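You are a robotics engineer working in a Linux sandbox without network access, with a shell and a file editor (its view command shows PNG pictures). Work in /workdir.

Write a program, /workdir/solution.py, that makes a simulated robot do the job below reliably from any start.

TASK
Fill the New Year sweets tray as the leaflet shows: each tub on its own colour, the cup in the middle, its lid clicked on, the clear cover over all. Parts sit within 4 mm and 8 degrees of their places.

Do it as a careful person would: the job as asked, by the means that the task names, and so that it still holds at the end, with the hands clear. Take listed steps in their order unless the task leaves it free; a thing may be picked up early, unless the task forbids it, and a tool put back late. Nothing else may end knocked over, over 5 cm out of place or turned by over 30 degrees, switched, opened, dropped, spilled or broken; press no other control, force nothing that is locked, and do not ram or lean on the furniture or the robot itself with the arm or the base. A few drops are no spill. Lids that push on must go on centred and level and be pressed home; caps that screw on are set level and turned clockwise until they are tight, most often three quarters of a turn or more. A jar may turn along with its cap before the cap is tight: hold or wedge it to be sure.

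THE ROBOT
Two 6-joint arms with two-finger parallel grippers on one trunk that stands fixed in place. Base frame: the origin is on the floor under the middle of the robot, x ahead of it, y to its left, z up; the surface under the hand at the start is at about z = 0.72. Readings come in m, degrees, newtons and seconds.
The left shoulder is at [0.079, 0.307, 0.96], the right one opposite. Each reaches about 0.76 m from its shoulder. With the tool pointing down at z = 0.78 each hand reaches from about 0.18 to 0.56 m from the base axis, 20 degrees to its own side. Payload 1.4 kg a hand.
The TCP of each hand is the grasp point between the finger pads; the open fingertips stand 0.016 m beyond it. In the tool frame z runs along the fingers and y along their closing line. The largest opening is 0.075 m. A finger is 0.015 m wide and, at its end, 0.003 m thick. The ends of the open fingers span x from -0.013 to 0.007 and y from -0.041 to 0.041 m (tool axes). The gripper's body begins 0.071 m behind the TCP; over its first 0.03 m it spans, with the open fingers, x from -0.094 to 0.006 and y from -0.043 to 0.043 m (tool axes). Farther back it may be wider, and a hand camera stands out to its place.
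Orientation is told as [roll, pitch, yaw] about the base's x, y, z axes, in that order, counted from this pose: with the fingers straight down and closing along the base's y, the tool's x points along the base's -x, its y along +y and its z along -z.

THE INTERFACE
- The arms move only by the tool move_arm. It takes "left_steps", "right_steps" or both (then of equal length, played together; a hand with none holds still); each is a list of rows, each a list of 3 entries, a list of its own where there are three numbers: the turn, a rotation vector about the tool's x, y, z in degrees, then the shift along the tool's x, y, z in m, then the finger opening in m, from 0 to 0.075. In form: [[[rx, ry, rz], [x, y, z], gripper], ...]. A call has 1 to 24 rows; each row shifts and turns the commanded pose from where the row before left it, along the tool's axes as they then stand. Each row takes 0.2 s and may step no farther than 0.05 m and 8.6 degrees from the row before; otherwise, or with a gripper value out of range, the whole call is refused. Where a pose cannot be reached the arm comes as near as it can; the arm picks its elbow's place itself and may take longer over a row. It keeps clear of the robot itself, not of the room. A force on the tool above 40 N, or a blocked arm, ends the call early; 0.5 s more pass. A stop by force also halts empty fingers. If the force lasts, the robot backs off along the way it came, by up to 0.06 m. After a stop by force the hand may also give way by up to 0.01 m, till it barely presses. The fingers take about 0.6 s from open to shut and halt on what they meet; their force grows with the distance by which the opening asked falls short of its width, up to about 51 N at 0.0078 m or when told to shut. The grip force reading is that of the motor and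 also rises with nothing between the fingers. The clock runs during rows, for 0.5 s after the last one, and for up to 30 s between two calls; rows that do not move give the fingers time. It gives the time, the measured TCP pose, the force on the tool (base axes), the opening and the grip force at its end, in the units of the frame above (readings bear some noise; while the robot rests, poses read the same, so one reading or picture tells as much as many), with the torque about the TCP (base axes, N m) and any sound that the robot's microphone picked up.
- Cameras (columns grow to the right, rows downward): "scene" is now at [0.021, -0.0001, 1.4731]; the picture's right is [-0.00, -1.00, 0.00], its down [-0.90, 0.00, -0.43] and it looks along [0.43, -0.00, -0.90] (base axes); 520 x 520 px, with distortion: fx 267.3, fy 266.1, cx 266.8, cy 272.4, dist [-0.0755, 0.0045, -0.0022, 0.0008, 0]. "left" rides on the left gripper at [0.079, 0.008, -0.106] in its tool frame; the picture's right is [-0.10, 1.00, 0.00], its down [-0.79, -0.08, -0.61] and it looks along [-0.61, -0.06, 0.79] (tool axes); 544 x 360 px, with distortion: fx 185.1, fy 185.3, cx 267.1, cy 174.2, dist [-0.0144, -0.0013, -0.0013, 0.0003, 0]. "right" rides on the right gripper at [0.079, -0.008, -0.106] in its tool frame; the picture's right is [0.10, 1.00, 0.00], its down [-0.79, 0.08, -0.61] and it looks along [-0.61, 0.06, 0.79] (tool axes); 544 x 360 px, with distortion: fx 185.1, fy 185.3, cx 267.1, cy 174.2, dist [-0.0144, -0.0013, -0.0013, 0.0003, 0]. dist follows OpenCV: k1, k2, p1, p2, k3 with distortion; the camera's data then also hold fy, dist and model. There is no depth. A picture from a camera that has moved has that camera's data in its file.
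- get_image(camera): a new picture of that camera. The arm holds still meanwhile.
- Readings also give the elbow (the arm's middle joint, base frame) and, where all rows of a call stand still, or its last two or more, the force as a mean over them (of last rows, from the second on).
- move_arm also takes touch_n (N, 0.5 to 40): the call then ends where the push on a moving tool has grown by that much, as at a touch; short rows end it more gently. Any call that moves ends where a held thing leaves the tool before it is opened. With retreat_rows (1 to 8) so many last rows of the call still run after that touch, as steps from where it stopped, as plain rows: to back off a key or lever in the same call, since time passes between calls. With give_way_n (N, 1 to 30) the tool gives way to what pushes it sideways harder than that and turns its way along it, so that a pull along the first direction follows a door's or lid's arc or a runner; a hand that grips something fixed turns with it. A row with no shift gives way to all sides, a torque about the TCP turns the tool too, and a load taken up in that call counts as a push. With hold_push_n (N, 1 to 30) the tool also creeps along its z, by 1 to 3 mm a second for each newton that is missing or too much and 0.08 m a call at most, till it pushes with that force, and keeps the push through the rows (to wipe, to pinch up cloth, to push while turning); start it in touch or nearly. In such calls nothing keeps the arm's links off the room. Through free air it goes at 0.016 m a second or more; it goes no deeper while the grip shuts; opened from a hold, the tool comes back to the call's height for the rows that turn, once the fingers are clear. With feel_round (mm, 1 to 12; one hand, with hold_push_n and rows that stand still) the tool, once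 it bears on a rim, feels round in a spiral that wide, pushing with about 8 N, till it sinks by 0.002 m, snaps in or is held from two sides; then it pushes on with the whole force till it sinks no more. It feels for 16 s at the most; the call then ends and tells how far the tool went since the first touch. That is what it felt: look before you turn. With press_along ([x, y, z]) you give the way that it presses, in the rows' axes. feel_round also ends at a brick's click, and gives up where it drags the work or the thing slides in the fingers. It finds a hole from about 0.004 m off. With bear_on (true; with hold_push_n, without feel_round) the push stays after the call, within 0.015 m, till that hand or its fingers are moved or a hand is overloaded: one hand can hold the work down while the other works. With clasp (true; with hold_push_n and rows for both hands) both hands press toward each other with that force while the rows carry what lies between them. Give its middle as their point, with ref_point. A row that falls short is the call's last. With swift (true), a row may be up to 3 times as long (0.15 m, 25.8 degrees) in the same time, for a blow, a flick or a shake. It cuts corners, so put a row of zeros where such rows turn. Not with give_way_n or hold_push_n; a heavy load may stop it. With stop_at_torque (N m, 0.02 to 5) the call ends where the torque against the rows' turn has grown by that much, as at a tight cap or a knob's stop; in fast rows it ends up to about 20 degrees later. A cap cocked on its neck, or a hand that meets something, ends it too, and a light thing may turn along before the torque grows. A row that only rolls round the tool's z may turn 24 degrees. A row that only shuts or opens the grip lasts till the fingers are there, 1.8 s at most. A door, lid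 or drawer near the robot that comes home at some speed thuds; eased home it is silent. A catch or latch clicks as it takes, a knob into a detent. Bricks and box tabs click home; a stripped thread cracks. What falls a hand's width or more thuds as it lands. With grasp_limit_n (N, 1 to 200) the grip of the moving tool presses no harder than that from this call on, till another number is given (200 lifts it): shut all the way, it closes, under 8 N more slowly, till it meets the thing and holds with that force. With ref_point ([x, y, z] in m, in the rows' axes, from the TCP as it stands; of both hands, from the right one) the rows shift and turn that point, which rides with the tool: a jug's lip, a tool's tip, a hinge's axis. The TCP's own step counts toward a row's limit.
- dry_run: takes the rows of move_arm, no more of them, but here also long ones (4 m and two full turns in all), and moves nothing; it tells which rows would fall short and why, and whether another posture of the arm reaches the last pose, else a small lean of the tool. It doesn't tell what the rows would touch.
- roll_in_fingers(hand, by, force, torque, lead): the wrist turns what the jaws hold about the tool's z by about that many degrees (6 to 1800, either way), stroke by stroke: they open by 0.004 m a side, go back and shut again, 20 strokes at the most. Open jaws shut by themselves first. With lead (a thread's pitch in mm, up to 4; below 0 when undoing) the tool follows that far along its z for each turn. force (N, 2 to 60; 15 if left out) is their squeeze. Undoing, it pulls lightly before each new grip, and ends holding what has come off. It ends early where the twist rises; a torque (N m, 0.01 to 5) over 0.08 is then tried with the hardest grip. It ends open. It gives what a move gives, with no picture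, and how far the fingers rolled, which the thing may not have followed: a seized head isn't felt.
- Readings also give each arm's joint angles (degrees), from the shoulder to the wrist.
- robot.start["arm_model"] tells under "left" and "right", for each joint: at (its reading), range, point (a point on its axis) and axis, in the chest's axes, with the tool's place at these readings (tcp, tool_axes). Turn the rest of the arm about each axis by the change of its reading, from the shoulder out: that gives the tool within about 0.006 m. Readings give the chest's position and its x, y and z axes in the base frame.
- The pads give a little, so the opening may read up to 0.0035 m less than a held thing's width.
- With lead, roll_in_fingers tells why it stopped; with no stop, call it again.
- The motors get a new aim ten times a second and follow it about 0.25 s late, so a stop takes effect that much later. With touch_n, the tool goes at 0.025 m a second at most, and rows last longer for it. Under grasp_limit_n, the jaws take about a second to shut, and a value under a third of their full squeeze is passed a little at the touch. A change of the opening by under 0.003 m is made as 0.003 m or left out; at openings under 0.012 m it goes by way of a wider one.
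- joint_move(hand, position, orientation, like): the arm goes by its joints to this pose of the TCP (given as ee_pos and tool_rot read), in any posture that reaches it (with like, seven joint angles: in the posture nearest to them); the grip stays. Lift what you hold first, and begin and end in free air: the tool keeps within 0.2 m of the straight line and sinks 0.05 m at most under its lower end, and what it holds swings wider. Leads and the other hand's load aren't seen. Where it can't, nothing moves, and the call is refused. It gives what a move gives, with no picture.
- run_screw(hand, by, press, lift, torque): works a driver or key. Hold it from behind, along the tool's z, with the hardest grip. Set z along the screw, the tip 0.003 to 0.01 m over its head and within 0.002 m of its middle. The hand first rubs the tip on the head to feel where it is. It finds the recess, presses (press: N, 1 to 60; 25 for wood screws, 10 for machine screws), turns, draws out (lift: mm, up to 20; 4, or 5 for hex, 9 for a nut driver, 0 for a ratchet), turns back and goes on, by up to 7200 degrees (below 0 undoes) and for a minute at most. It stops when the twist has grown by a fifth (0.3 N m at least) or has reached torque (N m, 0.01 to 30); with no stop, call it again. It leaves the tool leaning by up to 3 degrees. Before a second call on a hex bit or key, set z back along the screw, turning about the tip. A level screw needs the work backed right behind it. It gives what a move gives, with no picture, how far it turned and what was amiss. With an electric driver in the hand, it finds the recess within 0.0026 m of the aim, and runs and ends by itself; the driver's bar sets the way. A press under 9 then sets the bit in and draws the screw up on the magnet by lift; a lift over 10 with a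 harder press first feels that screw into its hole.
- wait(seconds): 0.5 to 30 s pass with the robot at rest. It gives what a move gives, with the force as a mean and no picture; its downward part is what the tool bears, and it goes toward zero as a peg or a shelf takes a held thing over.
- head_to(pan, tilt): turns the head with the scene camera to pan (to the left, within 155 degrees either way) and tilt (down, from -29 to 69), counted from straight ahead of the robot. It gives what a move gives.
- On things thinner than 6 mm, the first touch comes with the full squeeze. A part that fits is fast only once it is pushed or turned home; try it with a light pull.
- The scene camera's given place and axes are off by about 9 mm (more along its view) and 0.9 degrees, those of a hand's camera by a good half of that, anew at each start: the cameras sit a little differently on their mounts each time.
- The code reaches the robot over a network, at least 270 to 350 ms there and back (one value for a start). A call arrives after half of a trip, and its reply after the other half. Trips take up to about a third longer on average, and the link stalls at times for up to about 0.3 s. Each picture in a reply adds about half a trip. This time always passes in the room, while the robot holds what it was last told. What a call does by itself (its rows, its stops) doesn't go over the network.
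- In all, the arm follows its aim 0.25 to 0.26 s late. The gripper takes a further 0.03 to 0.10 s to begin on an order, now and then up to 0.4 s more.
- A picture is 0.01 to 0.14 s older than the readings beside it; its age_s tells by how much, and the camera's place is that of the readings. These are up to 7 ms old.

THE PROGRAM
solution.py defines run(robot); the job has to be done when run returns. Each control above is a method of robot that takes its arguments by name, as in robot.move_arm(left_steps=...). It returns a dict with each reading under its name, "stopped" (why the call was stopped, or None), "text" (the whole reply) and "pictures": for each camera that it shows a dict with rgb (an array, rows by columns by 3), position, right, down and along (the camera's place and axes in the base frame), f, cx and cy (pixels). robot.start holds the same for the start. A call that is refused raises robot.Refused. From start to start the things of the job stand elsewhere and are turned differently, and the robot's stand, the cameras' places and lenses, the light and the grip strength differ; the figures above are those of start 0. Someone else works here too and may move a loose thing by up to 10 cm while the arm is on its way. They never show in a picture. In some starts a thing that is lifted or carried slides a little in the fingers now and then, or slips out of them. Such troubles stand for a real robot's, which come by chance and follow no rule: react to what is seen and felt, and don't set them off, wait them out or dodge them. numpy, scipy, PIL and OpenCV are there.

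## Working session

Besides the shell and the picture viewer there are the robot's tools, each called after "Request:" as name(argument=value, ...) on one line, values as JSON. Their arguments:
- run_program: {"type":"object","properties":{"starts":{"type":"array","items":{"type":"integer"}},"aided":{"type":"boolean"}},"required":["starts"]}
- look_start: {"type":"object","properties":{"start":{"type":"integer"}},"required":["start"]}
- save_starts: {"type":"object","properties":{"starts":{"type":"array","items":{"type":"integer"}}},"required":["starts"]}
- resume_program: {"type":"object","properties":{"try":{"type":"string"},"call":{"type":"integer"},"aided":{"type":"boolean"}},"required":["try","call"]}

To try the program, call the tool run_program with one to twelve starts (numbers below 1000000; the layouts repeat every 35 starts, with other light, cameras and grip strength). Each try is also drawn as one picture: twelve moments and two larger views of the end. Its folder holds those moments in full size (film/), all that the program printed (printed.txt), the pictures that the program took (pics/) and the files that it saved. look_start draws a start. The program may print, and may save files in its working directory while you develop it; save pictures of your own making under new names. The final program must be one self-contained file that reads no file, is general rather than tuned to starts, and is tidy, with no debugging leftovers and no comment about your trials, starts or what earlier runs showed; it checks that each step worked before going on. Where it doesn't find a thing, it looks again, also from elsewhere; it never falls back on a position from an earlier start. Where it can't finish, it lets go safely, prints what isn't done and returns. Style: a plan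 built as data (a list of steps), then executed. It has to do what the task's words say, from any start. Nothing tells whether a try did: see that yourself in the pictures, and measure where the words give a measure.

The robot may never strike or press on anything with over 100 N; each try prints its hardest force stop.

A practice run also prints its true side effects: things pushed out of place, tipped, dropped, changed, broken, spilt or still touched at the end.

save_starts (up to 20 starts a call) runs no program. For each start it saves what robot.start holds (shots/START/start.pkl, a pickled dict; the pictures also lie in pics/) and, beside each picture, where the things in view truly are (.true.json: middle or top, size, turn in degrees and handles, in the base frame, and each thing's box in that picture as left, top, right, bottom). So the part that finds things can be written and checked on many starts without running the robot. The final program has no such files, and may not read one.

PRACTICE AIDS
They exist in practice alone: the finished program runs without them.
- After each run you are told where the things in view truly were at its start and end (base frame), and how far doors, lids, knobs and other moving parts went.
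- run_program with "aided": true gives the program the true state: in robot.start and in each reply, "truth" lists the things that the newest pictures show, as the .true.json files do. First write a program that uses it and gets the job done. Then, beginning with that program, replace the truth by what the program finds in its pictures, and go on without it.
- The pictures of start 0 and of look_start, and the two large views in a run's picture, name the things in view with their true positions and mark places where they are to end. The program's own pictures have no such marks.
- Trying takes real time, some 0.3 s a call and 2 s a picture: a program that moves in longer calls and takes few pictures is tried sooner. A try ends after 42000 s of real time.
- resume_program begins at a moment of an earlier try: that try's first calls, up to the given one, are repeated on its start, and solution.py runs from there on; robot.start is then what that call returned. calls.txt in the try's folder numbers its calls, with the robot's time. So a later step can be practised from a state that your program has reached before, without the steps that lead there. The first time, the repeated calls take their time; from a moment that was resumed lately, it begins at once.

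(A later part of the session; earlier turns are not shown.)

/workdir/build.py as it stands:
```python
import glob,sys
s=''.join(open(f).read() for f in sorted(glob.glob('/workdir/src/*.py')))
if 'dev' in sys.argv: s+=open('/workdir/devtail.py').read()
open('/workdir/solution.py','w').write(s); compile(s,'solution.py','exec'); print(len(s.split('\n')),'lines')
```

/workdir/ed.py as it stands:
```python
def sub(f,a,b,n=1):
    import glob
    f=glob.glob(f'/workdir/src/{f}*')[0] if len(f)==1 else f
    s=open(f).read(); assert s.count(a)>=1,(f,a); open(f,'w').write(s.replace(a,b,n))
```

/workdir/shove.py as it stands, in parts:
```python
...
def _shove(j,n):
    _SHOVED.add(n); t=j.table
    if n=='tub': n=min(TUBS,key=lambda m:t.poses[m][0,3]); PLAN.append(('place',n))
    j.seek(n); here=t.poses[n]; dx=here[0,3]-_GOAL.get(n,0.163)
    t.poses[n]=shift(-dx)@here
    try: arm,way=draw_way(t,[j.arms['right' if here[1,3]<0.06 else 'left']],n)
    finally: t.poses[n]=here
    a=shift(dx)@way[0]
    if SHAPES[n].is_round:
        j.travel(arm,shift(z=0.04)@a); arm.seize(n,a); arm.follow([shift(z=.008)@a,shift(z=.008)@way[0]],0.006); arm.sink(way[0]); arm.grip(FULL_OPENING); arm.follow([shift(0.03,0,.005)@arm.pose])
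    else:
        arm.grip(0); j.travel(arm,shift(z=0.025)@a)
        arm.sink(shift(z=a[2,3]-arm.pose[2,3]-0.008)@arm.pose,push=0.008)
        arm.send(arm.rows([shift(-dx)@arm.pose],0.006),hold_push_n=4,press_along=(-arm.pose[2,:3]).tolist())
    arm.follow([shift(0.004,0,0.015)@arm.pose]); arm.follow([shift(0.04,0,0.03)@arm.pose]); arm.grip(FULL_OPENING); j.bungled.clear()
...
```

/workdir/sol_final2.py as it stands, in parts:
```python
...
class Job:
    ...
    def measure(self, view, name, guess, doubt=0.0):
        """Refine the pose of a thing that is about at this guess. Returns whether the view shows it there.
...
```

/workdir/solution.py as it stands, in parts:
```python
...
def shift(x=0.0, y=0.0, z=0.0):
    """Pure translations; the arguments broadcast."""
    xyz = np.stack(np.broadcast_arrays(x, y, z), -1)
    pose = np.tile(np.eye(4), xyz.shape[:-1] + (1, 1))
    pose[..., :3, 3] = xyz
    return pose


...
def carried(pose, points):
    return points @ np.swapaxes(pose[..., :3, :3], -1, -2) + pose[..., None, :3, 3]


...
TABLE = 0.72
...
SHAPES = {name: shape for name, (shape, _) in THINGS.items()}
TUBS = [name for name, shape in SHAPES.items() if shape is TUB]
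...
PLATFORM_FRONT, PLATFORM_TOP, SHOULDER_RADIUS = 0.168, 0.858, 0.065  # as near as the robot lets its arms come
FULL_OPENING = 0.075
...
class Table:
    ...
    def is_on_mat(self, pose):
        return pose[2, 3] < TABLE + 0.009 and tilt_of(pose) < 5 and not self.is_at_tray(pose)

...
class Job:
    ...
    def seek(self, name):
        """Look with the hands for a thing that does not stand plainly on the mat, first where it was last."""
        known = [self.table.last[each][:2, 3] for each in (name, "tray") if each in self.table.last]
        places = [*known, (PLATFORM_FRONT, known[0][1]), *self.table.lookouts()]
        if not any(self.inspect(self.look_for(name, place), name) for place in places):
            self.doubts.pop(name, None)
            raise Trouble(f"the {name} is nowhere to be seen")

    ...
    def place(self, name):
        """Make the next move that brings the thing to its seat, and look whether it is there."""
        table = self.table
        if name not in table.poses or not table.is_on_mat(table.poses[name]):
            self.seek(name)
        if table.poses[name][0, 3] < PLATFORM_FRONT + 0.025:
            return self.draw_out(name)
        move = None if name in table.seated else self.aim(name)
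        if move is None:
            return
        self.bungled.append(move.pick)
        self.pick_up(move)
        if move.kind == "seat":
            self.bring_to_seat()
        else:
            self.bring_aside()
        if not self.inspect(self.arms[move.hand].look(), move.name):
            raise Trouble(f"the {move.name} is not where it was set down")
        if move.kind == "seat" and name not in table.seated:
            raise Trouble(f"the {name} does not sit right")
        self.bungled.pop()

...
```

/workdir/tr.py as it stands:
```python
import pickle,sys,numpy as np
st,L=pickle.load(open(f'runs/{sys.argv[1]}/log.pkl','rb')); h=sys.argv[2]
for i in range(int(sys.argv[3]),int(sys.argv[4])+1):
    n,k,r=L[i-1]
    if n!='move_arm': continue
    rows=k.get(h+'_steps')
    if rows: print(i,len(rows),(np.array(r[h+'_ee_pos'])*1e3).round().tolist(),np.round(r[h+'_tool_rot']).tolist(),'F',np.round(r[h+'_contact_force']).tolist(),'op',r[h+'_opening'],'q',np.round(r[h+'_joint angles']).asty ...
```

```bash
cd /workdir && f(){ sed -n '/head /,$p' runs/$1/log.txt | grep -E "draw_out|shut|sink|PRINT|out of reach" | sed 's/hand out of reach, approached as far as the arm can//' | cut -c1-150; }; f 035_start3 | head -5; echo; f 035_start3 | grep draw_out; echo =====; f 035_start15 | head -16; echo ====; f 035_start21 | grep "draw_out"; f 035_start56 | grep draw_out; python tr.py 035_start3 left 68 84
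```

```text
[87]    sink [-1.4, 0.9, -0.2, 0.1, 0.3, -0.2] [-0.4, -0.5, 0.2]
[88]    shut 0.0 0.0
[88] PRINT shove cup: the grip has missed the cup
[107]    sink [0.0, 0.0, 0.2, -0.1, 0.1, 0.1] [-0.5, 0.5, 0.9]
[108]    shut 0.0536 9.1

[205] draw_out err [-8.0, -4.3, 0.2] yaw 0.0 tilt 0.0/0 true [0.167, 0.079, 0.725] -54.0
[319] draw_out err [-8.3, -4.2, -0.5] yaw -0.9 tilt 0.5/0 true [0.179, -0.044, 0.737] -158.0
=====
[91]    sink [0.6, 0.8, 1.8, 0.7, -0.1, -0.1] [-1.9, -1.9, 12.2]
[92]    shut 0.054 11.5
[93]    sink [-11.3, -0.7, -0.4, -1.3, 2.5, -0.2] [3.6, 1.1, 3.5]
[125]    sink [-0.4, 0.0, 0.0, -0.1, 0.0, 0.1] [0.0, 0.5, 0.4]
[126]    shut 0.0007 0.1
[126] PRINT place cup: the grip has missed the cup
[150]    sink [-1.2, 0.5, -1.0, 0.1, 0.3, 0.1] [-0.9, 0.7, 0.0]
[151]    shut 0.0004 0.1
[151] PRINT place cup: the grip has missed the cup
[202] PRINT place cup: the cup is nowhere to be seen
[225]    sink [0.4, -0.6, -1.0, -0.2, -0.3, 0.0] [4.2, -0.9, -0.4]
[226]    shut 0.0 10.3
[226] PRINT place cup: the grip has missed the cup
[273] PRINT place cup: the cup is nowhere to be seen
[277] PRINT not done: place cup
[277] PRINT not done: shove lid
====
[104] draw_out err [-12.3, -3.5, 0.5] yaw 0.0 tilt 0.1/0 true [0.179, -0.09, 0.743] -4.0
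[284] draw_out err [-26.8, -6.3, 0.4] yaw -2.5 tilt 0.3/0 true [0.177, -0.304, 0.737] 86.0
[293] draw_out err [-26.8, -5.4, 0.5] yaw -2.6 tilt 0.3/0 true [0.177, -0.304, 0.737] 86.0
[301] draw_out err [-27.1, -5.9, 0.9] yaw -3.1 tilt 0.3/0 true [0.177, -0.304, 0.737] 86.0
[309] draw_out err [-27.2, -7.1, 0.8] yaw -3.8 tilt 0.2/0 true [0.177, -0.304, 0.737] 86.0
[319] draw_out err [-27.1, -5.2, 0.4] yaw -2.5 tilt 0.3/0 true [0.177, -0.304, 0.737] 86.0
[94] draw_out err [-11.2, -3.8, 0.5] yaw 0.0 tilt 0.2/0 true [0.178, -0.09, 0.743] -4.0
[276] draw_out err [-24.4, -8.0, 0.5] yaw -2.2 tilt 0.1/0 true [0.175, -0.304, 0.737] 84.0
[285] draw_out err [-26.3, -7.8, 1.0] yaw -2.3 tilt 0.3/0 true [0.175, -0.304, 0.737] 84.0
[293] draw_out err [-25.2, -7.2, 0.4] yaw -2.2 tilt 0.3/0 true [0.175, -0.304, 0.737] 84.0
[302] draw_out err [-25.1, -7.2, 0.5] yaw -1.8 tilt 0.3/0 true [0.175, -0.304, 0.737] 84.0
[311] draw_out err [-26.2, -7.6, 0.9] yaw -2.6 tilt 0.2/0 true [0.175, -0.304, 0.737] 84.0
74 16 [241.0, 178.0, 842.0] [-0.0, -0.0, 1.0] F [-2.0, 2.0, -0.0] op 0.0751 q [28, 6, 0, 132, 42, 90, 29]  
75 1 [239.0, 175.0, 842.0] [-0.0, 0.0, 1.0] F [-2.0, 1.0, -0.0] op 0.0751 q [29, 6, 0, 132, 43, 90, 30]  
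78 6 [254.0, 173.0, 807.0] [-1.0, 24.0, 0.0] F [-4.0, 1.0, 1.0] op 0.0751 q [22, 34, 0, 112, 56, 80, 21]  
79 1 [252.0, 173.0, 799.0] [-0.0, 25.0, 0.0] F [3.0, -3.0, -1.0] op 0.0751 q [22, 36, 0, 112, 56, 80, 21]  
80 1 [253.0, 173.0, 792.0] [-1.0, 25.0, 0.0] F [0.0, -0.0, 1.0] op 0.0751 q [22, 37, 0, 112, 54, 80, 21]  
81 1 [253.0, 172.0, 786.0] [-1.0, 25.0, 0.0] F [0.0, -0.0, 0.0] op 0.0751 q [22, 38, 0, 112, 53, 80, 21]  
82 1 [251.0, 173.0, 782.0] [-1.0, 25.0, 0.0] F [0.0, 1.0, 0.0] op 0.0751 q [22, 38, 0, 112, 52, 80, 21]  
83 1 [251.0, 173.0, 778.0] [-1.0, 25.0, 0.0] F [-1.0, -0.0, -0.0] op 0.0751 q [22, 39, 0, 112, 52, 80, 21]  
84 1 [252.0, 173.0, 775.0] [-1.0, 25.0, 1.0] F [0.0, -1.0, 0.0] op 0.0751 q [22, 40, 0, 113, 51, 80, 21]  
```

```bash
cd /workdir && python build.py && awk 'length>120' solution.py; grep -c "DEV TAIL" solution.py; python -m pyflakes solution.py 2>&1 | head; diff sol_final2.py solution.py; cp solution.py sol_final3.py; rm -rf src_final3; cp -r src src_final3
```

```text
1670 lines
0
python3.13: No module named pyflakes
332c332
< CELL_X, CELL_Y = span(0.16, 0.88, CELL), span(-0.68, 0.68, CELL)
---
> CELL_X, CELL_Y = span(0.108, 0.88, CELL), span(-0.68, 0.68, CELL)
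333a334
> MID_GREY = (0.0, 0.0, 4.9)  # the mat's tint for a view that shows none of it
395,397c396
<         greys = greys[(np.abs(greys[:, :2]) < 0.3).all(1) & (greys[:, 2] > 4.2)]
<         if len(greys) < 20:
<             raise Trouble("the mat is not in view")
---
>         greys = np.vstack([greys[(np.abs(greys[:, :2]) < 0.3).all(1) & (greys[:, 2] > 4.2)], MID_GREY])
544a544,550
> def grounded(view, shape, pose):
>     """The level pose on the mat that has its top on the same line of sight."""
>     sight = (pose @ shift(z=shape.height))[:3, 3] - view.eye
>     x, y, _ = view.eye + sight * (TABLE + shape.height - view.eye[2]) / sight[2]
>     return standing(x, y, TABLE, yaw_of(pose))
> 
> 
810a817,824
>     def seize(self, name, pose):
>         """Come down to the pose and shut the fingers on the thing."""
>         if self.sink(pose) > 0.004:
>             raise Trouble(f"the fingers do not get down beside the {name}")
>         self.grip(0, SHAPES[name].force)
>         if not self.holds(SHAPES[name]):
>             raise Trouble(f"the grip has missed the {name}")
> 
933,936c947,952
<     def footprints(self, name):
<         """The cells on which the thing's middle cannot be, since a known thing stands there."""
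<         return np.any([norm(CELLS[..., :2] - pose[:2, 3], axis=-1) < 0.55 * (shape.radius + SHAPES[name].radius)
<                        for shape, pose in self.parts(name)], 0)
---
>     def handicaps(self, name):
>         """How unlikely the thing is on each cell: most where another stands, somewhat far from where it was last."""
>         taken = np.any([norm(CELLS[..., :2] - pose[:2, 3], axis=-1) < 0.55 * (shape.radius + SHAPES[name].radius)
>                         for shape, pose in self.parts(name)], 0)
>         far = name in self.last and norm(CELLS - self.last[name][:3, 3], axis=-1) > 0.18
>         return taken + 0.25 * far + 0.15 * (name in self.seated)
954c970,971
<         taken = ndimage.binary_opening(~bare & ~ndimage.binary_dilation(known, iterations=2), iterations=3)
---
>         known = ndimage.binary_dilation(known, iterations=2) | (CELLS[..., 0] < PLATFORM_FRONT - 0.01)
>         taken = ndimage.binary_opening(~bare & ~known, iterations=3)
959a977,981
>     def lookouts(self):
>         """Places all over the mat, and well away from anything tall, for a hand to look down on."""
>         places = lattice([0.3, 0.45], [-0.1, 0.1, -0.3, 0.3])
>         return list(places[self.room[(4, *cell_index(places))] > 0.09])
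> 
1178a1201,1219
> def draw_way(table, arms, name):
>     """The arm and the way of its fingertips, beside a round thing or on top of a tub, out from under the platform."""
>     shape, pose = SHAPES[name], table.poses[name]
>     x, y, z = carried(pose, shape.face).mean(0)
>     z, opening, leeway = (TABLE + 0.8 * shape.hold, FULL_OPENING, 0.016) if shape.is_round else (z, 0.0, 0.005)
>     short = max(PLATFORM_FRONT - 0.007 - x, 0)
>     steps = lattice([PLATFORM_FRONT + 0.08 - x], span(-0.08, 0.08, 0.02))
>     ways = shift(*np.multiply.outer(steps.T, span(0, 1, 0.25)))
>     tips = standing(x + short, y, z, span(-120, -60, 15)) @ fingers_at(LEANS[0], 0.002)
>     tools = ways[:, None] @ tips[:, None]
>     costs = table.crowding(carried(ways[:, 2:] @ pose, shape.corners), [name]).max(1) + 20 * np.abs(steps[:, 1])
>     costs = np.array([tool_costs(table, arm.hand, tools[:, :, 1:], opening, [name]).max(-1) + costs[:, None]
>                       for arm in arms])
>     if costs.min() >= BLOCKED or short > leeway:  # it would slip away, or tip
>         raise Trouble(f"no hand reaches the {name} under the platform")
>     which, way, yaw = np.unravel_index(costs.argmin(), costs.shape)
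>     return arms[which], tools[way, yaw]
> 
> 
1214,1215c1255,1256
<     """The arm and the pose for a look down on the place."""
<     choices = []
---
>     """The arm and the pose for a look down on the place, from in front of the platform."""
>     choices, aim = [], np.maximum(place, [PLATFORM_FRONT + 0.07, -1, 0])
1217c1258
<         tools, costs = viewpoints(table, arm.hand, place, [0.08, 0.12])
---
>         tools, costs = viewpoints(table, arm.hand, aim, [0.08, 0.12])
1219c1260,1261
<         costs += sum(3 * (angle_between(tools, pose) < 40) for pose in bungled if norm(pose[:3, 3] - place) < 0.15)
---
>         costs += 20 * ~unhidden(place - [0.02, 0, 0], carried(tools, CAMERA).mean(1), [PLATFORM])
>         costs += sum(3 * (angle_between(tools, pose) < 40) for pose in bungled if norm(pose[:3, 3] - aim) < 0.15)
1237,1239d1278
< LOOKOUTS = lattice([0.3, 0.48], [-0.1, 0.1, -0.3, 0.3])
< 
< 
1299,1300c1338
<             handicaps = table.footprints(name) + 0.15 * (self.doubts[name] + (name in table.seated))
<             pose = discover(view, name, table.blockers(name, "tray"), handicaps)
---
>             pose = discover(view, name, table.blockers(name, "tray"), table.handicaps(name) + 0.15 * self.doubts[name])
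1313c1351,1352
<         pose, places = discover(view, "tray"), list(LOOKOUTS)
---
>         table.map_clutter(view)
>         pose, places = discover(view, "tray"), table.lookouts()
1350c1389,1390
<         if not any(self.inspect(self.look_for(name, place), name) for place in [*known, *LOOKOUTS]):
---
>         places = [*known, (PLATFORM_FRONT, known[0][1]), *self.table.lookouts()]
>         if not any(self.inspect(self.look_for(name, place), name) for place in places):
1374c1414
<         A doubtful guess needs so much more agreement.
---
>         Away from the tray it most likely stands on the mat. A doubtful guess needs so much more agreement.
1377c1417,1419
<         on_mat, blockers = table.is_on_mat(guess), table.blockers_of(name)
---
>         on_mat, blockers, level = table.is_on_mat(guess), table.blockers_of(name), grounded(view, shape, guess)
>         if not on_mat and table.is_on_mat(level) and self.measure(view, name, level, doubt=0.2):
>             return True
1442c1484
<         arm, shape = self.arms[move.hand], SHAPES[move.name]
---
>         arm = self.arms[move.hand]
1444,1448c1486
<         if arm.sink(move.pick) > 0.004:
<             raise Trouble(f"the fingers do not get down beside the {move.name}")
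<         arm.grip(0, shape.force)
<         if not arm.holds(shape):
<             raise Trouble(f"the grip has missed the {move.name}")
---
>         arm.seize(move.name, move.pick)
1462a1501,1519
>     def draw_out(self, name):
>         """Draw a thing out from under the platform: a round one in a grip, a tub under the shut fingertips."""
>         shape, (arm, way) = SHAPES[name], draw_way(self.table, list(self.arms.values()), name)
>         motion = way[-1] @ inverse(way[0])
>         self.travel(arm, shift(0.03, 0, HOVER) @ way[0])
>         arm.grip(FULL_OPENING if shape.is_round else 0)
>         arm.settle(shift(z=0.015) @ way[0])
>         if shape.is_round:
>             arm.seize(name, way[0])
>             arm.follow([shift(z=0.003) @ motion @ arm.pose], 0.006)
>             arm.grip(FULL_OPENING)
>         else:
>             arm.sink(shift(z=way[0, 2, 3] - arm.pose[2, 3] - 0.008) @ arm.pose, push=0.008)
>             arm.send(arm.rows([motion @ arm.pose], 0.006), hold_push_n=4, press_along=(-arm.pose[2, :3]).tolist())
>         arm.rise(HOVER)
>         arm.grip(FULL_OPENING)
>         self.table.put(name, motion @ self.table.poses[name])
>         self.seek(name)
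> 
1551a1609,1610
>         if table.poses[name][0, 3] < PLATFORM_FRONT + 0.025:
>             return self.draw_out(name)
```

```bash
cd /workdir && python - <<'EOF'
from ed import sub
sub('f','''    """The arm and the way of its fingertips, beside a round thing or on top of a tub, out from under the platform."""
    shape, pose = SHAPES[name], table.poses[name]
    x, y, z = carried(pose, shape.face).mean(0)
    z, opening, leeway = (TABLE + 0.8 * shape.hold, FULL_OPENING, 0.016) if shape.is_round else (z, 0.0, 0.005)
    short = max(PLATFORM_FRONT - 0.007 - x, 0)
''','''    """The arm and the way of its fingertips that draws the thing out from under the platform.

    They go beside a round thing, or on top of a tub behind its middle, so that it does not tip.
    """
    shape, pose = SHAPES[name], table.poses[name]
    behind, height, opening = (0.0, 0.8 * shape.hold, FULL_OPENING) if shape.is_round else (0.01, shape.height, 0.0)
    x, y, z = pose[0, 3] - behind, pose[1, 3], TABLE + height
    short = max(PLATFORM_FRONT - 0.007 - x, 0)
''')
sub('f','short > leeway:  # it would slip away, or tip','short > 0.015:')
sub('e','''    def handicaps(self, name):''','''    def is_under_platform(self, name):
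        return self.poses[name][0, 3] < PLATFORM_FRONT + 0.025

    def handicaps(self, name):''')
sub('g','''        if name not in table.poses or not table.is_on_mat(table.poses[name]):
            self.seek(name)
        if table.poses[name][0, 3] < PLATFORM_FRONT + 0.025:
''','''        if name not in table.poses or not table.is_on_mat(table.poses[name]) or table.is_under_platform(name):
            self.seek(name)
        if table.is_under_platform(name):
''')
s=open('shove.py').read()
s=s.replace("a=shift(dx)@way[0]\n","a=shift(dx)@way[0]\n    if n in TUBS: a[0,3]=here[0,3]+0.006\n").replace("_GOAL.get(n,0.163)","_GOAL.get(n,0.16+0.005*TUBS.index(n) if n in TUBS else 0)")
open('shove.py','w').write(s)
EOF
python build.py dev && cat shove.py >> solution.py; echo 'PLAN=[("calibrate","tray"),("shove","tub")]' >> solution.py; awk 'length>120' src/*.py
```

```text
1756 lines
```

Request:
run_program(starts=[7,12,17,19,30,34], aided=true)

```text
start 7: the program ran to its end; ended at 307 s after 170 calls; force stops 0; side effects: none; picture: runs/036_start7/film.png
truly, at the start (base frame, m): lacquer sweets tray middle [0.46, 0.03, 0.729], turned -90.0 degrees; candied kumquat tub middle [0.39, -0.251, 0.737], turned 4.0 degrees; coconut ribbon tub middle [0.282, -0.073, 0.737], turned -17.0 degrees; pumpkin seed tub middle [0.562, -0.247, 0.737], turned 168.0 degrees; candied ginger tub middle [0.221, -0.221, 0.737], turned -161.0 degrees; candied tamarind tub middle [0.491, -0.129, 0.737], turned 176.0 degrees; lotus seed tub middle [0.478, -0.273, 0.737], turned -173.0 degrees; melon seed cup middle [0.316, 0.054, 0.743], turned -74.0 degrees; clear tray cover middle [0.461, 0.278, 0.759], turned -91.0 degrees; gold cup lid middle [0.545,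 0.148, 0.725], turned 180.0 degrees; blue phin cup middle [0.44, -0.38, 0.75], turned -90.0 degrees; small coffee glass middle [0.387, -0.46, 0.759], turned -90.0 degrees; gold phin lid middle [0.545, -0.38, 0.737], turned -90.0 degrees; small coffee glass middle [0.475, -0.465, 0.759], turned -90.0 degrees; small coffee glass middle [0.563, -0.47, 0.759], turned -90.0 degrees; sweets tray leaflet middle [0.716, -0.25, 0.853], turned -90.0 degrees
truly, at the end (base frame, m): lacquer sweets tray middle [0.46, 0.03, 0.729], turned -90.0 degrees; candied kumquat tub middle [0.39, -0.251, 0.737], turned 4.0 degrees; coconut ribbon tub middle [0.282, -0.073, 0.737], turned -17.0 degrees; pumpkin seed tub middle [0.562, -0.247, 0.737], turned 168.0 degrees; candied ginger tub middle [0.46, 0.089, 0.744], turned 90.0 degrees; candied tamarind tub middle [0.491, -0.129, 0.737], turned 176.0 degrees; lotus seed tub middle [0.478, -0.273, 0.737], turned -173.0 degrees; melon seed cup middle [0.316, 0.054, 0.743], turned -74.0 degrees; clear tray cover middle [0.461, 0.278, 0.759], turned -91.0 degrees; gold cup lid middle [0.545, 0.148, 0.725], turned 180.0 degrees; small coffee glass middle [0.387, -0.46, 0.759], turned -90.0 degrees; blue phin cup middle [0.44, -0.38, 0.75], turned -90.0 degrees; small coffee glass middle [0.475, -0.465, 0.759], turned -90.0 degrees; coffee serving board middle [0.415, -0.67, 0.729], turned -90.0 degrees; mailer leaflet middle [0.517, 0.605, 0.853], turned 90.0 degrees; red phin cup middle [0.535, -0.565, 0.75], turned -90.0 degrees

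start 12: the program ran to its end; ended at 384 s after 205 calls; force stops 0; side effects: none; picture: runs/036_start12/film.png
truly, at the start (base frame, m): lacquer sweets tray middle [0.46, 0.13, 0.729], turned -90.0 degrees; candied kumquat tub middle [0.219, -0.167, 0.737], turned -128.0 degrees; coconut ribbon tub middle [0.282, 0.019, 0.737], turned 108.0 degrees; pumpkin seed tub middle [0.262, 0.13, 0.737], turned 40.0 degrees; candied ginger tub middle [0.538, -0.155, 0.737], turned 151.0 degrees; candied tamarind tub middle [0.534, -0.036, 0.737], turned 10.0 degrees; lotus seed tub middle [0.426, -0.084, 0.737], turned 60.0 degrees; melon seed cup middle [0.311, 0.227, 0.743], turned -93.0 degrees; clear tray cover middle [0.447, 0.381, 0.759], turned -91.0 degrees; gold cup lid middle [0.545, 0.248, 0.725], turned 180.0 degrees; blue phin cup middle [0.44, -0.28, 0.75], turned -90.0 degrees; small coffee glass middle [0.387, -0.36, 0.759], turned -90.0 degrees; lantern leaflet middle [0.686, 0.27, 0.853], turned 90.0 degrees; gold phin lid middle [0.545, -0.28, 0.737], turned -90.0 degrees; small coffee glass middle [0.475, -0.365, 0.759], turned -90.0 degrees; small coffee glass middle [0.563, -0.37, 0.759], turned -90.0 degrees
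truly, at the end (base frame, m): lacquer sweets tray middle [0.46, 0.13, 0.729], turned -90.0 degrees; candied kumquat tub middle [0.461, 0.07, 0.744], turned -90.0 degrees; coconut ribbon tub middle [0.282, 0.019, 0.737], turned 108.0 degrees; pumpkin seed tub middle [0.262, 0.13, 0.737], turned 40.0 degrees; candied ginger tub middle [0.538, -0.155, 0.737], turned 151.0 degrees; candied tamarind tub middle [0.534, -0.036, 0.737], turned 10.0 degrees; lotus seed tub middle [0.426, -0.084, 0.737], turned 60.0 degrees; melon seed cup middle [0.311, 0.227, 0.743], turned -93.0 degrees; clear tray cover middle [0.447, 0.381, 0.759], turned -91.0 degrees; gold cup lid middle [0.545, 0.248, 0.725], turned 180.0 degrees; small coffee glass middle [0.387, -0.36, 0.759], turned -90.0 degrees; coffee serving board middle [0.415, -0.57, 0.729], turned -90.0 degrees; small coffee glass middle [0.475, -0.365, 0.759], turned -90.0 degrees; blue phin cup middle [0.44, -0.28, 0.75], turned -90.0 degrees; red phin cup middle [0.535, -0.465, 0.75], turned -90.0 degrees; small coffee glass middle [0.563, -0.37, 0.759], turned -90.0 degrees

start 17: the program ran to its end; ended at 352 s after 181 calls; force stops 0; side effects: none; picture: runs/036_start17/film.png
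truly, at the start (base frame, m): lacquer sweets tray middle [0.46, 0.13, 0.729], turned -90.0 degrees; candied kumquat tub middle [0.312, -0.166, 0.737], turned 9.0 degrees; coconut ribbon tub middle [0.223, 0.042, 0.737], turned 108.0 degrees; pumpkin seed tub middle [0.362, -0.045, 0.737], turned 28.0 degrees; candied ginger tub middle [0.571, -0.167, 0.737], turned -179.0 degrees; candied tamarind tub middle [0.512, -0.032, 0.737], turned 2.0 degrees; lotus seed tub middle [0.477, -0.152, 0.737], turned 177.0 degrees; melon seed cup middle [0.309, 0.149, 0.743], turned -100.0 degrees; clear tray cover middle [0.47, 0.374, 0.759], turned -92.0 degrees; gold cup lid middle [0.545, 0.248, 0.725], turned 180.0 degrees; blue phin cup middle [0.44, -0.28, 0.75], turned -90.0 degrees; small coffee glass middle [0.387, -0.36, 0.759], turned -90.0 degrees; gold phin lid middle [0.545, -0.28, 0.737], turned -90.0 degrees; small coffee glass middle [0.475, -0.365, 0.759], turned -90.0 degrees; lantern leaflet middle [0.686, 0.27, 0.853], turned 90.0 degrees; small coffee glass middle [0.563, -0.37, 0.759], turned -90.0 degrees
truly, at the end (base frame, m): lacquer sweets tray middle [0.46, 0.13, 0.729], turned -90.0 degrees; candied kumquat tub middle [0.312, -0.166, 0.737], turned 9.0 degrees; coconut ribbon tub middle [0.513, 0.1, 0.744], turned -30.0 degrees; pumpkin seed tub middle [0.362, -0.045, 0.737], turned 28.0 degrees; candied ginger tub middle [0.571, -0.167, 0.737], turned -179.0 degrees; candied tamarind tub middle [0.512, -0.032, 0.737], turned 2.0 degrees; lotus seed tub middle [0.477, -0.152, 0.737], turned 177.0 degrees; melon seed cup middle [0.309, 0.149, 0.743], turned -100.0 degrees; clear tray cover middle [0.47, 0.374, 0.759], turned -92.0 degrees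; gold cup lid middle [0.545, 0.248, 0.725], turned 180.0 degrees; small coffee glass middle [0.387, -0.36, 0.759], turned -90.0 degrees; coffee serving board middle [0.415, -0.57, 0.729], turned -90.0 degrees; small coffee glass middle [0.475, -0.365, 0.759], turned -90.0 degrees; blue phin cup middle [0.44, -0.28, 0.75], turned -90.0 degrees; red phin cup middle [0.535, -0.465, 0.75], turned -90.0 degrees; small coffee glass middle [0.563, -0.37, 0.759], turned -90.0 degrees

start 19: the program ran to its end; ended at 318 s after 174 calls; force stops 0; side effects: none; picture: runs/036_start19/film.png
truly, at the start (base frame, m): lacquer sweets tray middle [0.46, 0.08, 0.729], turned -90.0 degrees; candied kumquat tub middle [0.331, -0.211, 0.737], turned -147.0 degrees; coconut ribbon tub middle [0.215, 0.094, 0.737], turned -163.0 degrees; pumpkin seed tub middle [0.468, -0.079, 0.737], turned -84.0 degrees; candied ginger tub middle [0.562, -0.204, 0.737], turned 178.0 degrees; candied tamarind tub middle [0.567, -0.092, 0.737], turned -6.0 degrees; lotus seed tub middle [0.44, -0.222, 0.737], turned -179.0 degrees; melon seed cup middle [0.304, 0.134, 0.743], turned 92.0 degrees; clear tray cover middle [0.46, 0.32, 0.759], turned -90.0 degrees; gold cup lid middle [0.545, 0.198, 0.725], turned 180.0 degrees; small coffee glass middle [0.387, -0.41, 0.759], turned -90.0 degrees; small coffee glass middle [0.475, -0.415, 0.759], turned -90.0 degrees; coffee serving board middle [0.415, -0.62, 0.729], turned -90.0 degrees; red phin cup middle [0.535, -0.515, 0.75], turned -90.0 degrees; blue phin cup middle [0.44, -0.33, 0.75], turned -90.0 degrees; small coffee glass middle [0.563, -0.42, 0.759], turned -90.0 degrees
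truly, at the end (base frame, m): lacquer sweets tray middle [0.46, 0.08, 0.729], turned -90.0 degrees; candied kumquat tub middle [0.331, -0.211, 0.737], turned -147.0 degrees; coconut ribbon tub middle [0.511, 0.051, 0.744], turned -30.0 degrees; pumpkin seed tub middle [0.468, -0.079, 0.737], turned -84.0 degrees; candied ginger tub middle [0.562, -0.204, 0.737], turned 178.0 degrees; candied tamarind tub middle [0.567, -0.092, 0.737], turned -6.0 degrees; lotus seed tub middle [0.44, -0.222, 0.737], turned -179.0 degrees; melon seed cup middle [0.304, 0.134, 0.743], turned 92.0 degrees; clear tray cover middle [0.46, 0.32, 0.759], turned -90.0 degrees; gold cup lid middle [0.545, 0.198, 0.725], turned 180.0 degrees; small coffee glass middle [0.387, -0.41, 0.759], turned -90.0 degrees; coffee serving board middle [0.415, -0.62, 0.729], turned -90.0 degrees; small coffee glass middle [0.475, -0.415, 0.759], turned -90.0 degrees; blue phin cup middle [0.44, -0.33, 0.75], turned -90.0 degrees; red phin cup middle [0.535, -0.515, 0.75], turned -90.0 degrees; mailer leaflet middle [0.516, 0.655, 0.853], turned 90.0 degrees

start 30: the program ran to its end; ended at 400 s after 205 calls; force stops 0; side effects: none; picture: runs/036_start30/film.png
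truly, at the start (base frame, m): lacquer sweets tray middle [0.474, 0.017, 0.729], turned -90.0 degrees; candied kumquat tub middle [0.229, -0.277, 0.737], turned 28.0 degrees; coconut ribbon tub middle [0.427, -0.28, 0.737], turned -81.0 degrees; pumpkin seed tub middle [0.248, 0.096, 0.737], turned -108.0 degrees; candied ginger tub middle [0.521, -0.279, 0.737], turned -4.0 degrees; candied tamarind tub middle [0.538, -0.151, 0.737], turned 54.0 degrees; lotus seed tub middle [0.308, -0.102, 0.737], turned -90.0 degrees; melon seed cup middle [0.385, 0.148, 0.743], turned -90.0 degrees; clear tray cover middle [0.46, 0.27, 0.759], turned -90.0 degrees; gold cup lid middle [0.545, 0.148, 0.725], turned 180.0 degrees; blue phin cup middle [0.44, -0.38, 0.75], turned -90.0 degrees; small coffee glass middle [0.387, -0.46, 0.759], turned -90.0 degrees; small coffee glass middle [0.475, -0.465, 0.759], turned -90.0 degrees; gold phin lid middle [0.545, -0.38, 0.737], turned -90.0 degrees; lantern leaflet middle [0.686, 0.17, 0.853], turned 90.0 degrees; small coffee glass middle [0.563, -0.47, 0.759], turned -90.0 degrees
truly, at the end (base frame, m): lacquer sweets tray middle [0.474, 0.017, 0.729], turned -90.0 degrees; candied kumquat tub middle [0.474, -0.044, 0.744], turned -89.0 degrees; coconut ribbon tub middle [0.427, -0.28, 0.737], turned -81.0 degrees; pumpkin seed tub middle [0.248, 0.096, 0.737], turned -108.0 degrees; candied ginger tub middle [0.521, -0.279, 0.737], turned -4.0 degrees; candied tamarind tub middle [0.538, -0.151, 0.737], turned 54.0 degrees; lotus seed tub middle [0.308, -0.102, 0.737], turned -90.0 degrees; melon seed cup middle [0.385, 0.148, 0.743], turned -90.0 degrees; clear tray cover middle [0.46, 0.27, 0.759], turned -90.0 degrees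; gold cup lid middle [0.545, 0.148, 0.725], turned 180.0 degrees; small coffee glass middle [0.387, -0.46, 0.759], turned -90.0 degrees; blue phin cup middle [0.44, -0.38, 0.75], turned -90.0 degrees; small coffee glass middle [0.475, -0.465, 0.759], turned -90.0 degrees; coffee serving board middle [0.415, -0.67, 0.729], turned -90.0 degrees; mailer leaflet middle [0.517, 0.605, 0.853], turned 90.0 degrees; red phin cup middle [0.535, -0.565, 0.75], turned -90.0 degrees

start 34: the program ran to its end; ended at 375 s after 196 calls; force stops 0; side effects: none; picture: runs/036_start34/film.png
truly, at the start (base frame, m): lacquer sweets tray middle [0.46, -0.07, 0.729], turned -90.0 degrees; candied kumquat tub middle [0.211, -0.317, 0.737], turned 23.0 degrees; coconut ribbon tub middle [0.292, -0.165, 0.737], turned -67.0 degrees; pumpkin seed tub middle [0.447, -0.246, 0.737], turned 2.0 degrees; candied ginger tub middle [0.563, -0.369, 0.737], turned 176.0 degrees; candied tamarind tub middle [0.566, -0.227, 0.737], turned 0.0 degrees; lotus seed tub middle [0.443, -0.365, 0.737], turned 159.0 degrees; melon seed cup middle [0.304, -0.055, 0.743], turned -109.0 degrees; clear tray cover middle [0.407, 0.163, 0.759], turned -88.0 degrees; gold cup lid middle [0.545, 0.048, 0.725], turned 180.0 degrees; blue phin cup middle [0.44, -0.48, 0.75], turned -90.0 degrees; small coffee glass middle [0.387, -0.56, 0.759], turned -90.0 degrees; gold phin lid middle [0.545, -0.48, 0.737], turned -90.0 degrees; small coffee glass middle [0.475, -0.565, 0.759], turned -90.0 degrees; sweets tray leaflet middle [0.716, -0.35, 0.853], turned -90.0 degrees; small coffee glass middle [0.563, -0.57, 0.759], turned -90.0 degrees
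truly, at the end (base frame, m): lacquer sweets tray middle [0.46, -0.07, 0.729], turned -90.0 degrees; candied kumquat tub middle [0.46, -0.131, 0.744], turned -90.0 degrees; coconut ribbon tub middle [0.292, -0.165, 0.737], turned -67.0 degrees; pumpkin seed tub middle [0.447, -0.246, 0.737], turned 2.0 degrees; candied ginger tub middle [0.563, -0.369, 0.737], turned 176.0 degrees; candied tamarind tub middle [0.566, -0.227, 0.737], turned 0.0 degrees; lotus seed tub middle [0.443, -0.365, 0.737], turned 159.0 degrees; melon seed cup middle [0.304, -0.055, 0.743], turned -109.0 degrees; clear tray cover middle [0.407, 0.163, 0.759], turned -88.0 degrees; gold cup lid middle [0.545, 0.048, 0.725], turned 180.0 degrees; small coffee glass middle [0.387, -0.56, 0.759], turned -90.0 degrees; brass clamp frame middle [0.183, 0.72, 0.732], turned -90.0 degrees; frame rest middle [0.183, 0.72, 0.725], turned -90.0 degrees; blue phin cup middle [0.44, -0.48, 0.75], turned -90.0 degrees; small coffee glass middle [0.475, -0.565, 0.759], turned -90.0 degrees; mailer leaflet middle [0.517, 0.505, 0.853], turned 90.0 degrees
```

```bash
cd /workdir && grep -H draw_out runs/036_*/log.txt | cut -c1-150; python build.py && awk 'length>120' solution.py; grep -c "DEV TAIL" solution.py; cp solution.py sol_final3.py; rm -rf src_final3; cp -r src src_final3; tail -5 solution.py
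```

```text
runs/036_start12/log.txt:[97] draw_out err [-12.0, -10.1, 0.8] yaw -1.9 tilt 0.5/0 true [0.174, -0.18, 0.737] -127.0
runs/036_start17/log.txt:[113] draw_out err [-11.4, -3.7, 1.5] yaw 0.1 tilt 0.1/0 true [0.179, 0.049, 0.737] 108.0
runs/036_start19/log.txt:[100] draw_out err [-7.3, -4.7, 0.9] yaw -1.2 tilt 0.1/0 true [0.166, 0.104, 0.737] -163.0
runs/036_start30/log.txt:[102] draw_out err [-17.1, -2.9, 0.6] yaw -0.8 tilt 0.2/0 true [0.174, -0.277, 0.737] 28.0
runs/036_start34/log.txt:[104] draw_out err [-12.7, -3.5, 0.7] yaw -0.6 tilt 0.4/0 true [0.176, -0.324, 0.737] 24.0
runs/036_start7/log.txt:[100] draw_out err [-13.9, -4.8, 1.6] yaw -0.8 tilt 0.1/0 true [0.196, -0.229, 0.737] -161.0
1676 lines
0
            print(f"{' '.join(step)}: {trouble}")
        attempts[step] += 1
    for step in PLAN:
        if not job.is_done(*step):
            print("not done:", *step)
```

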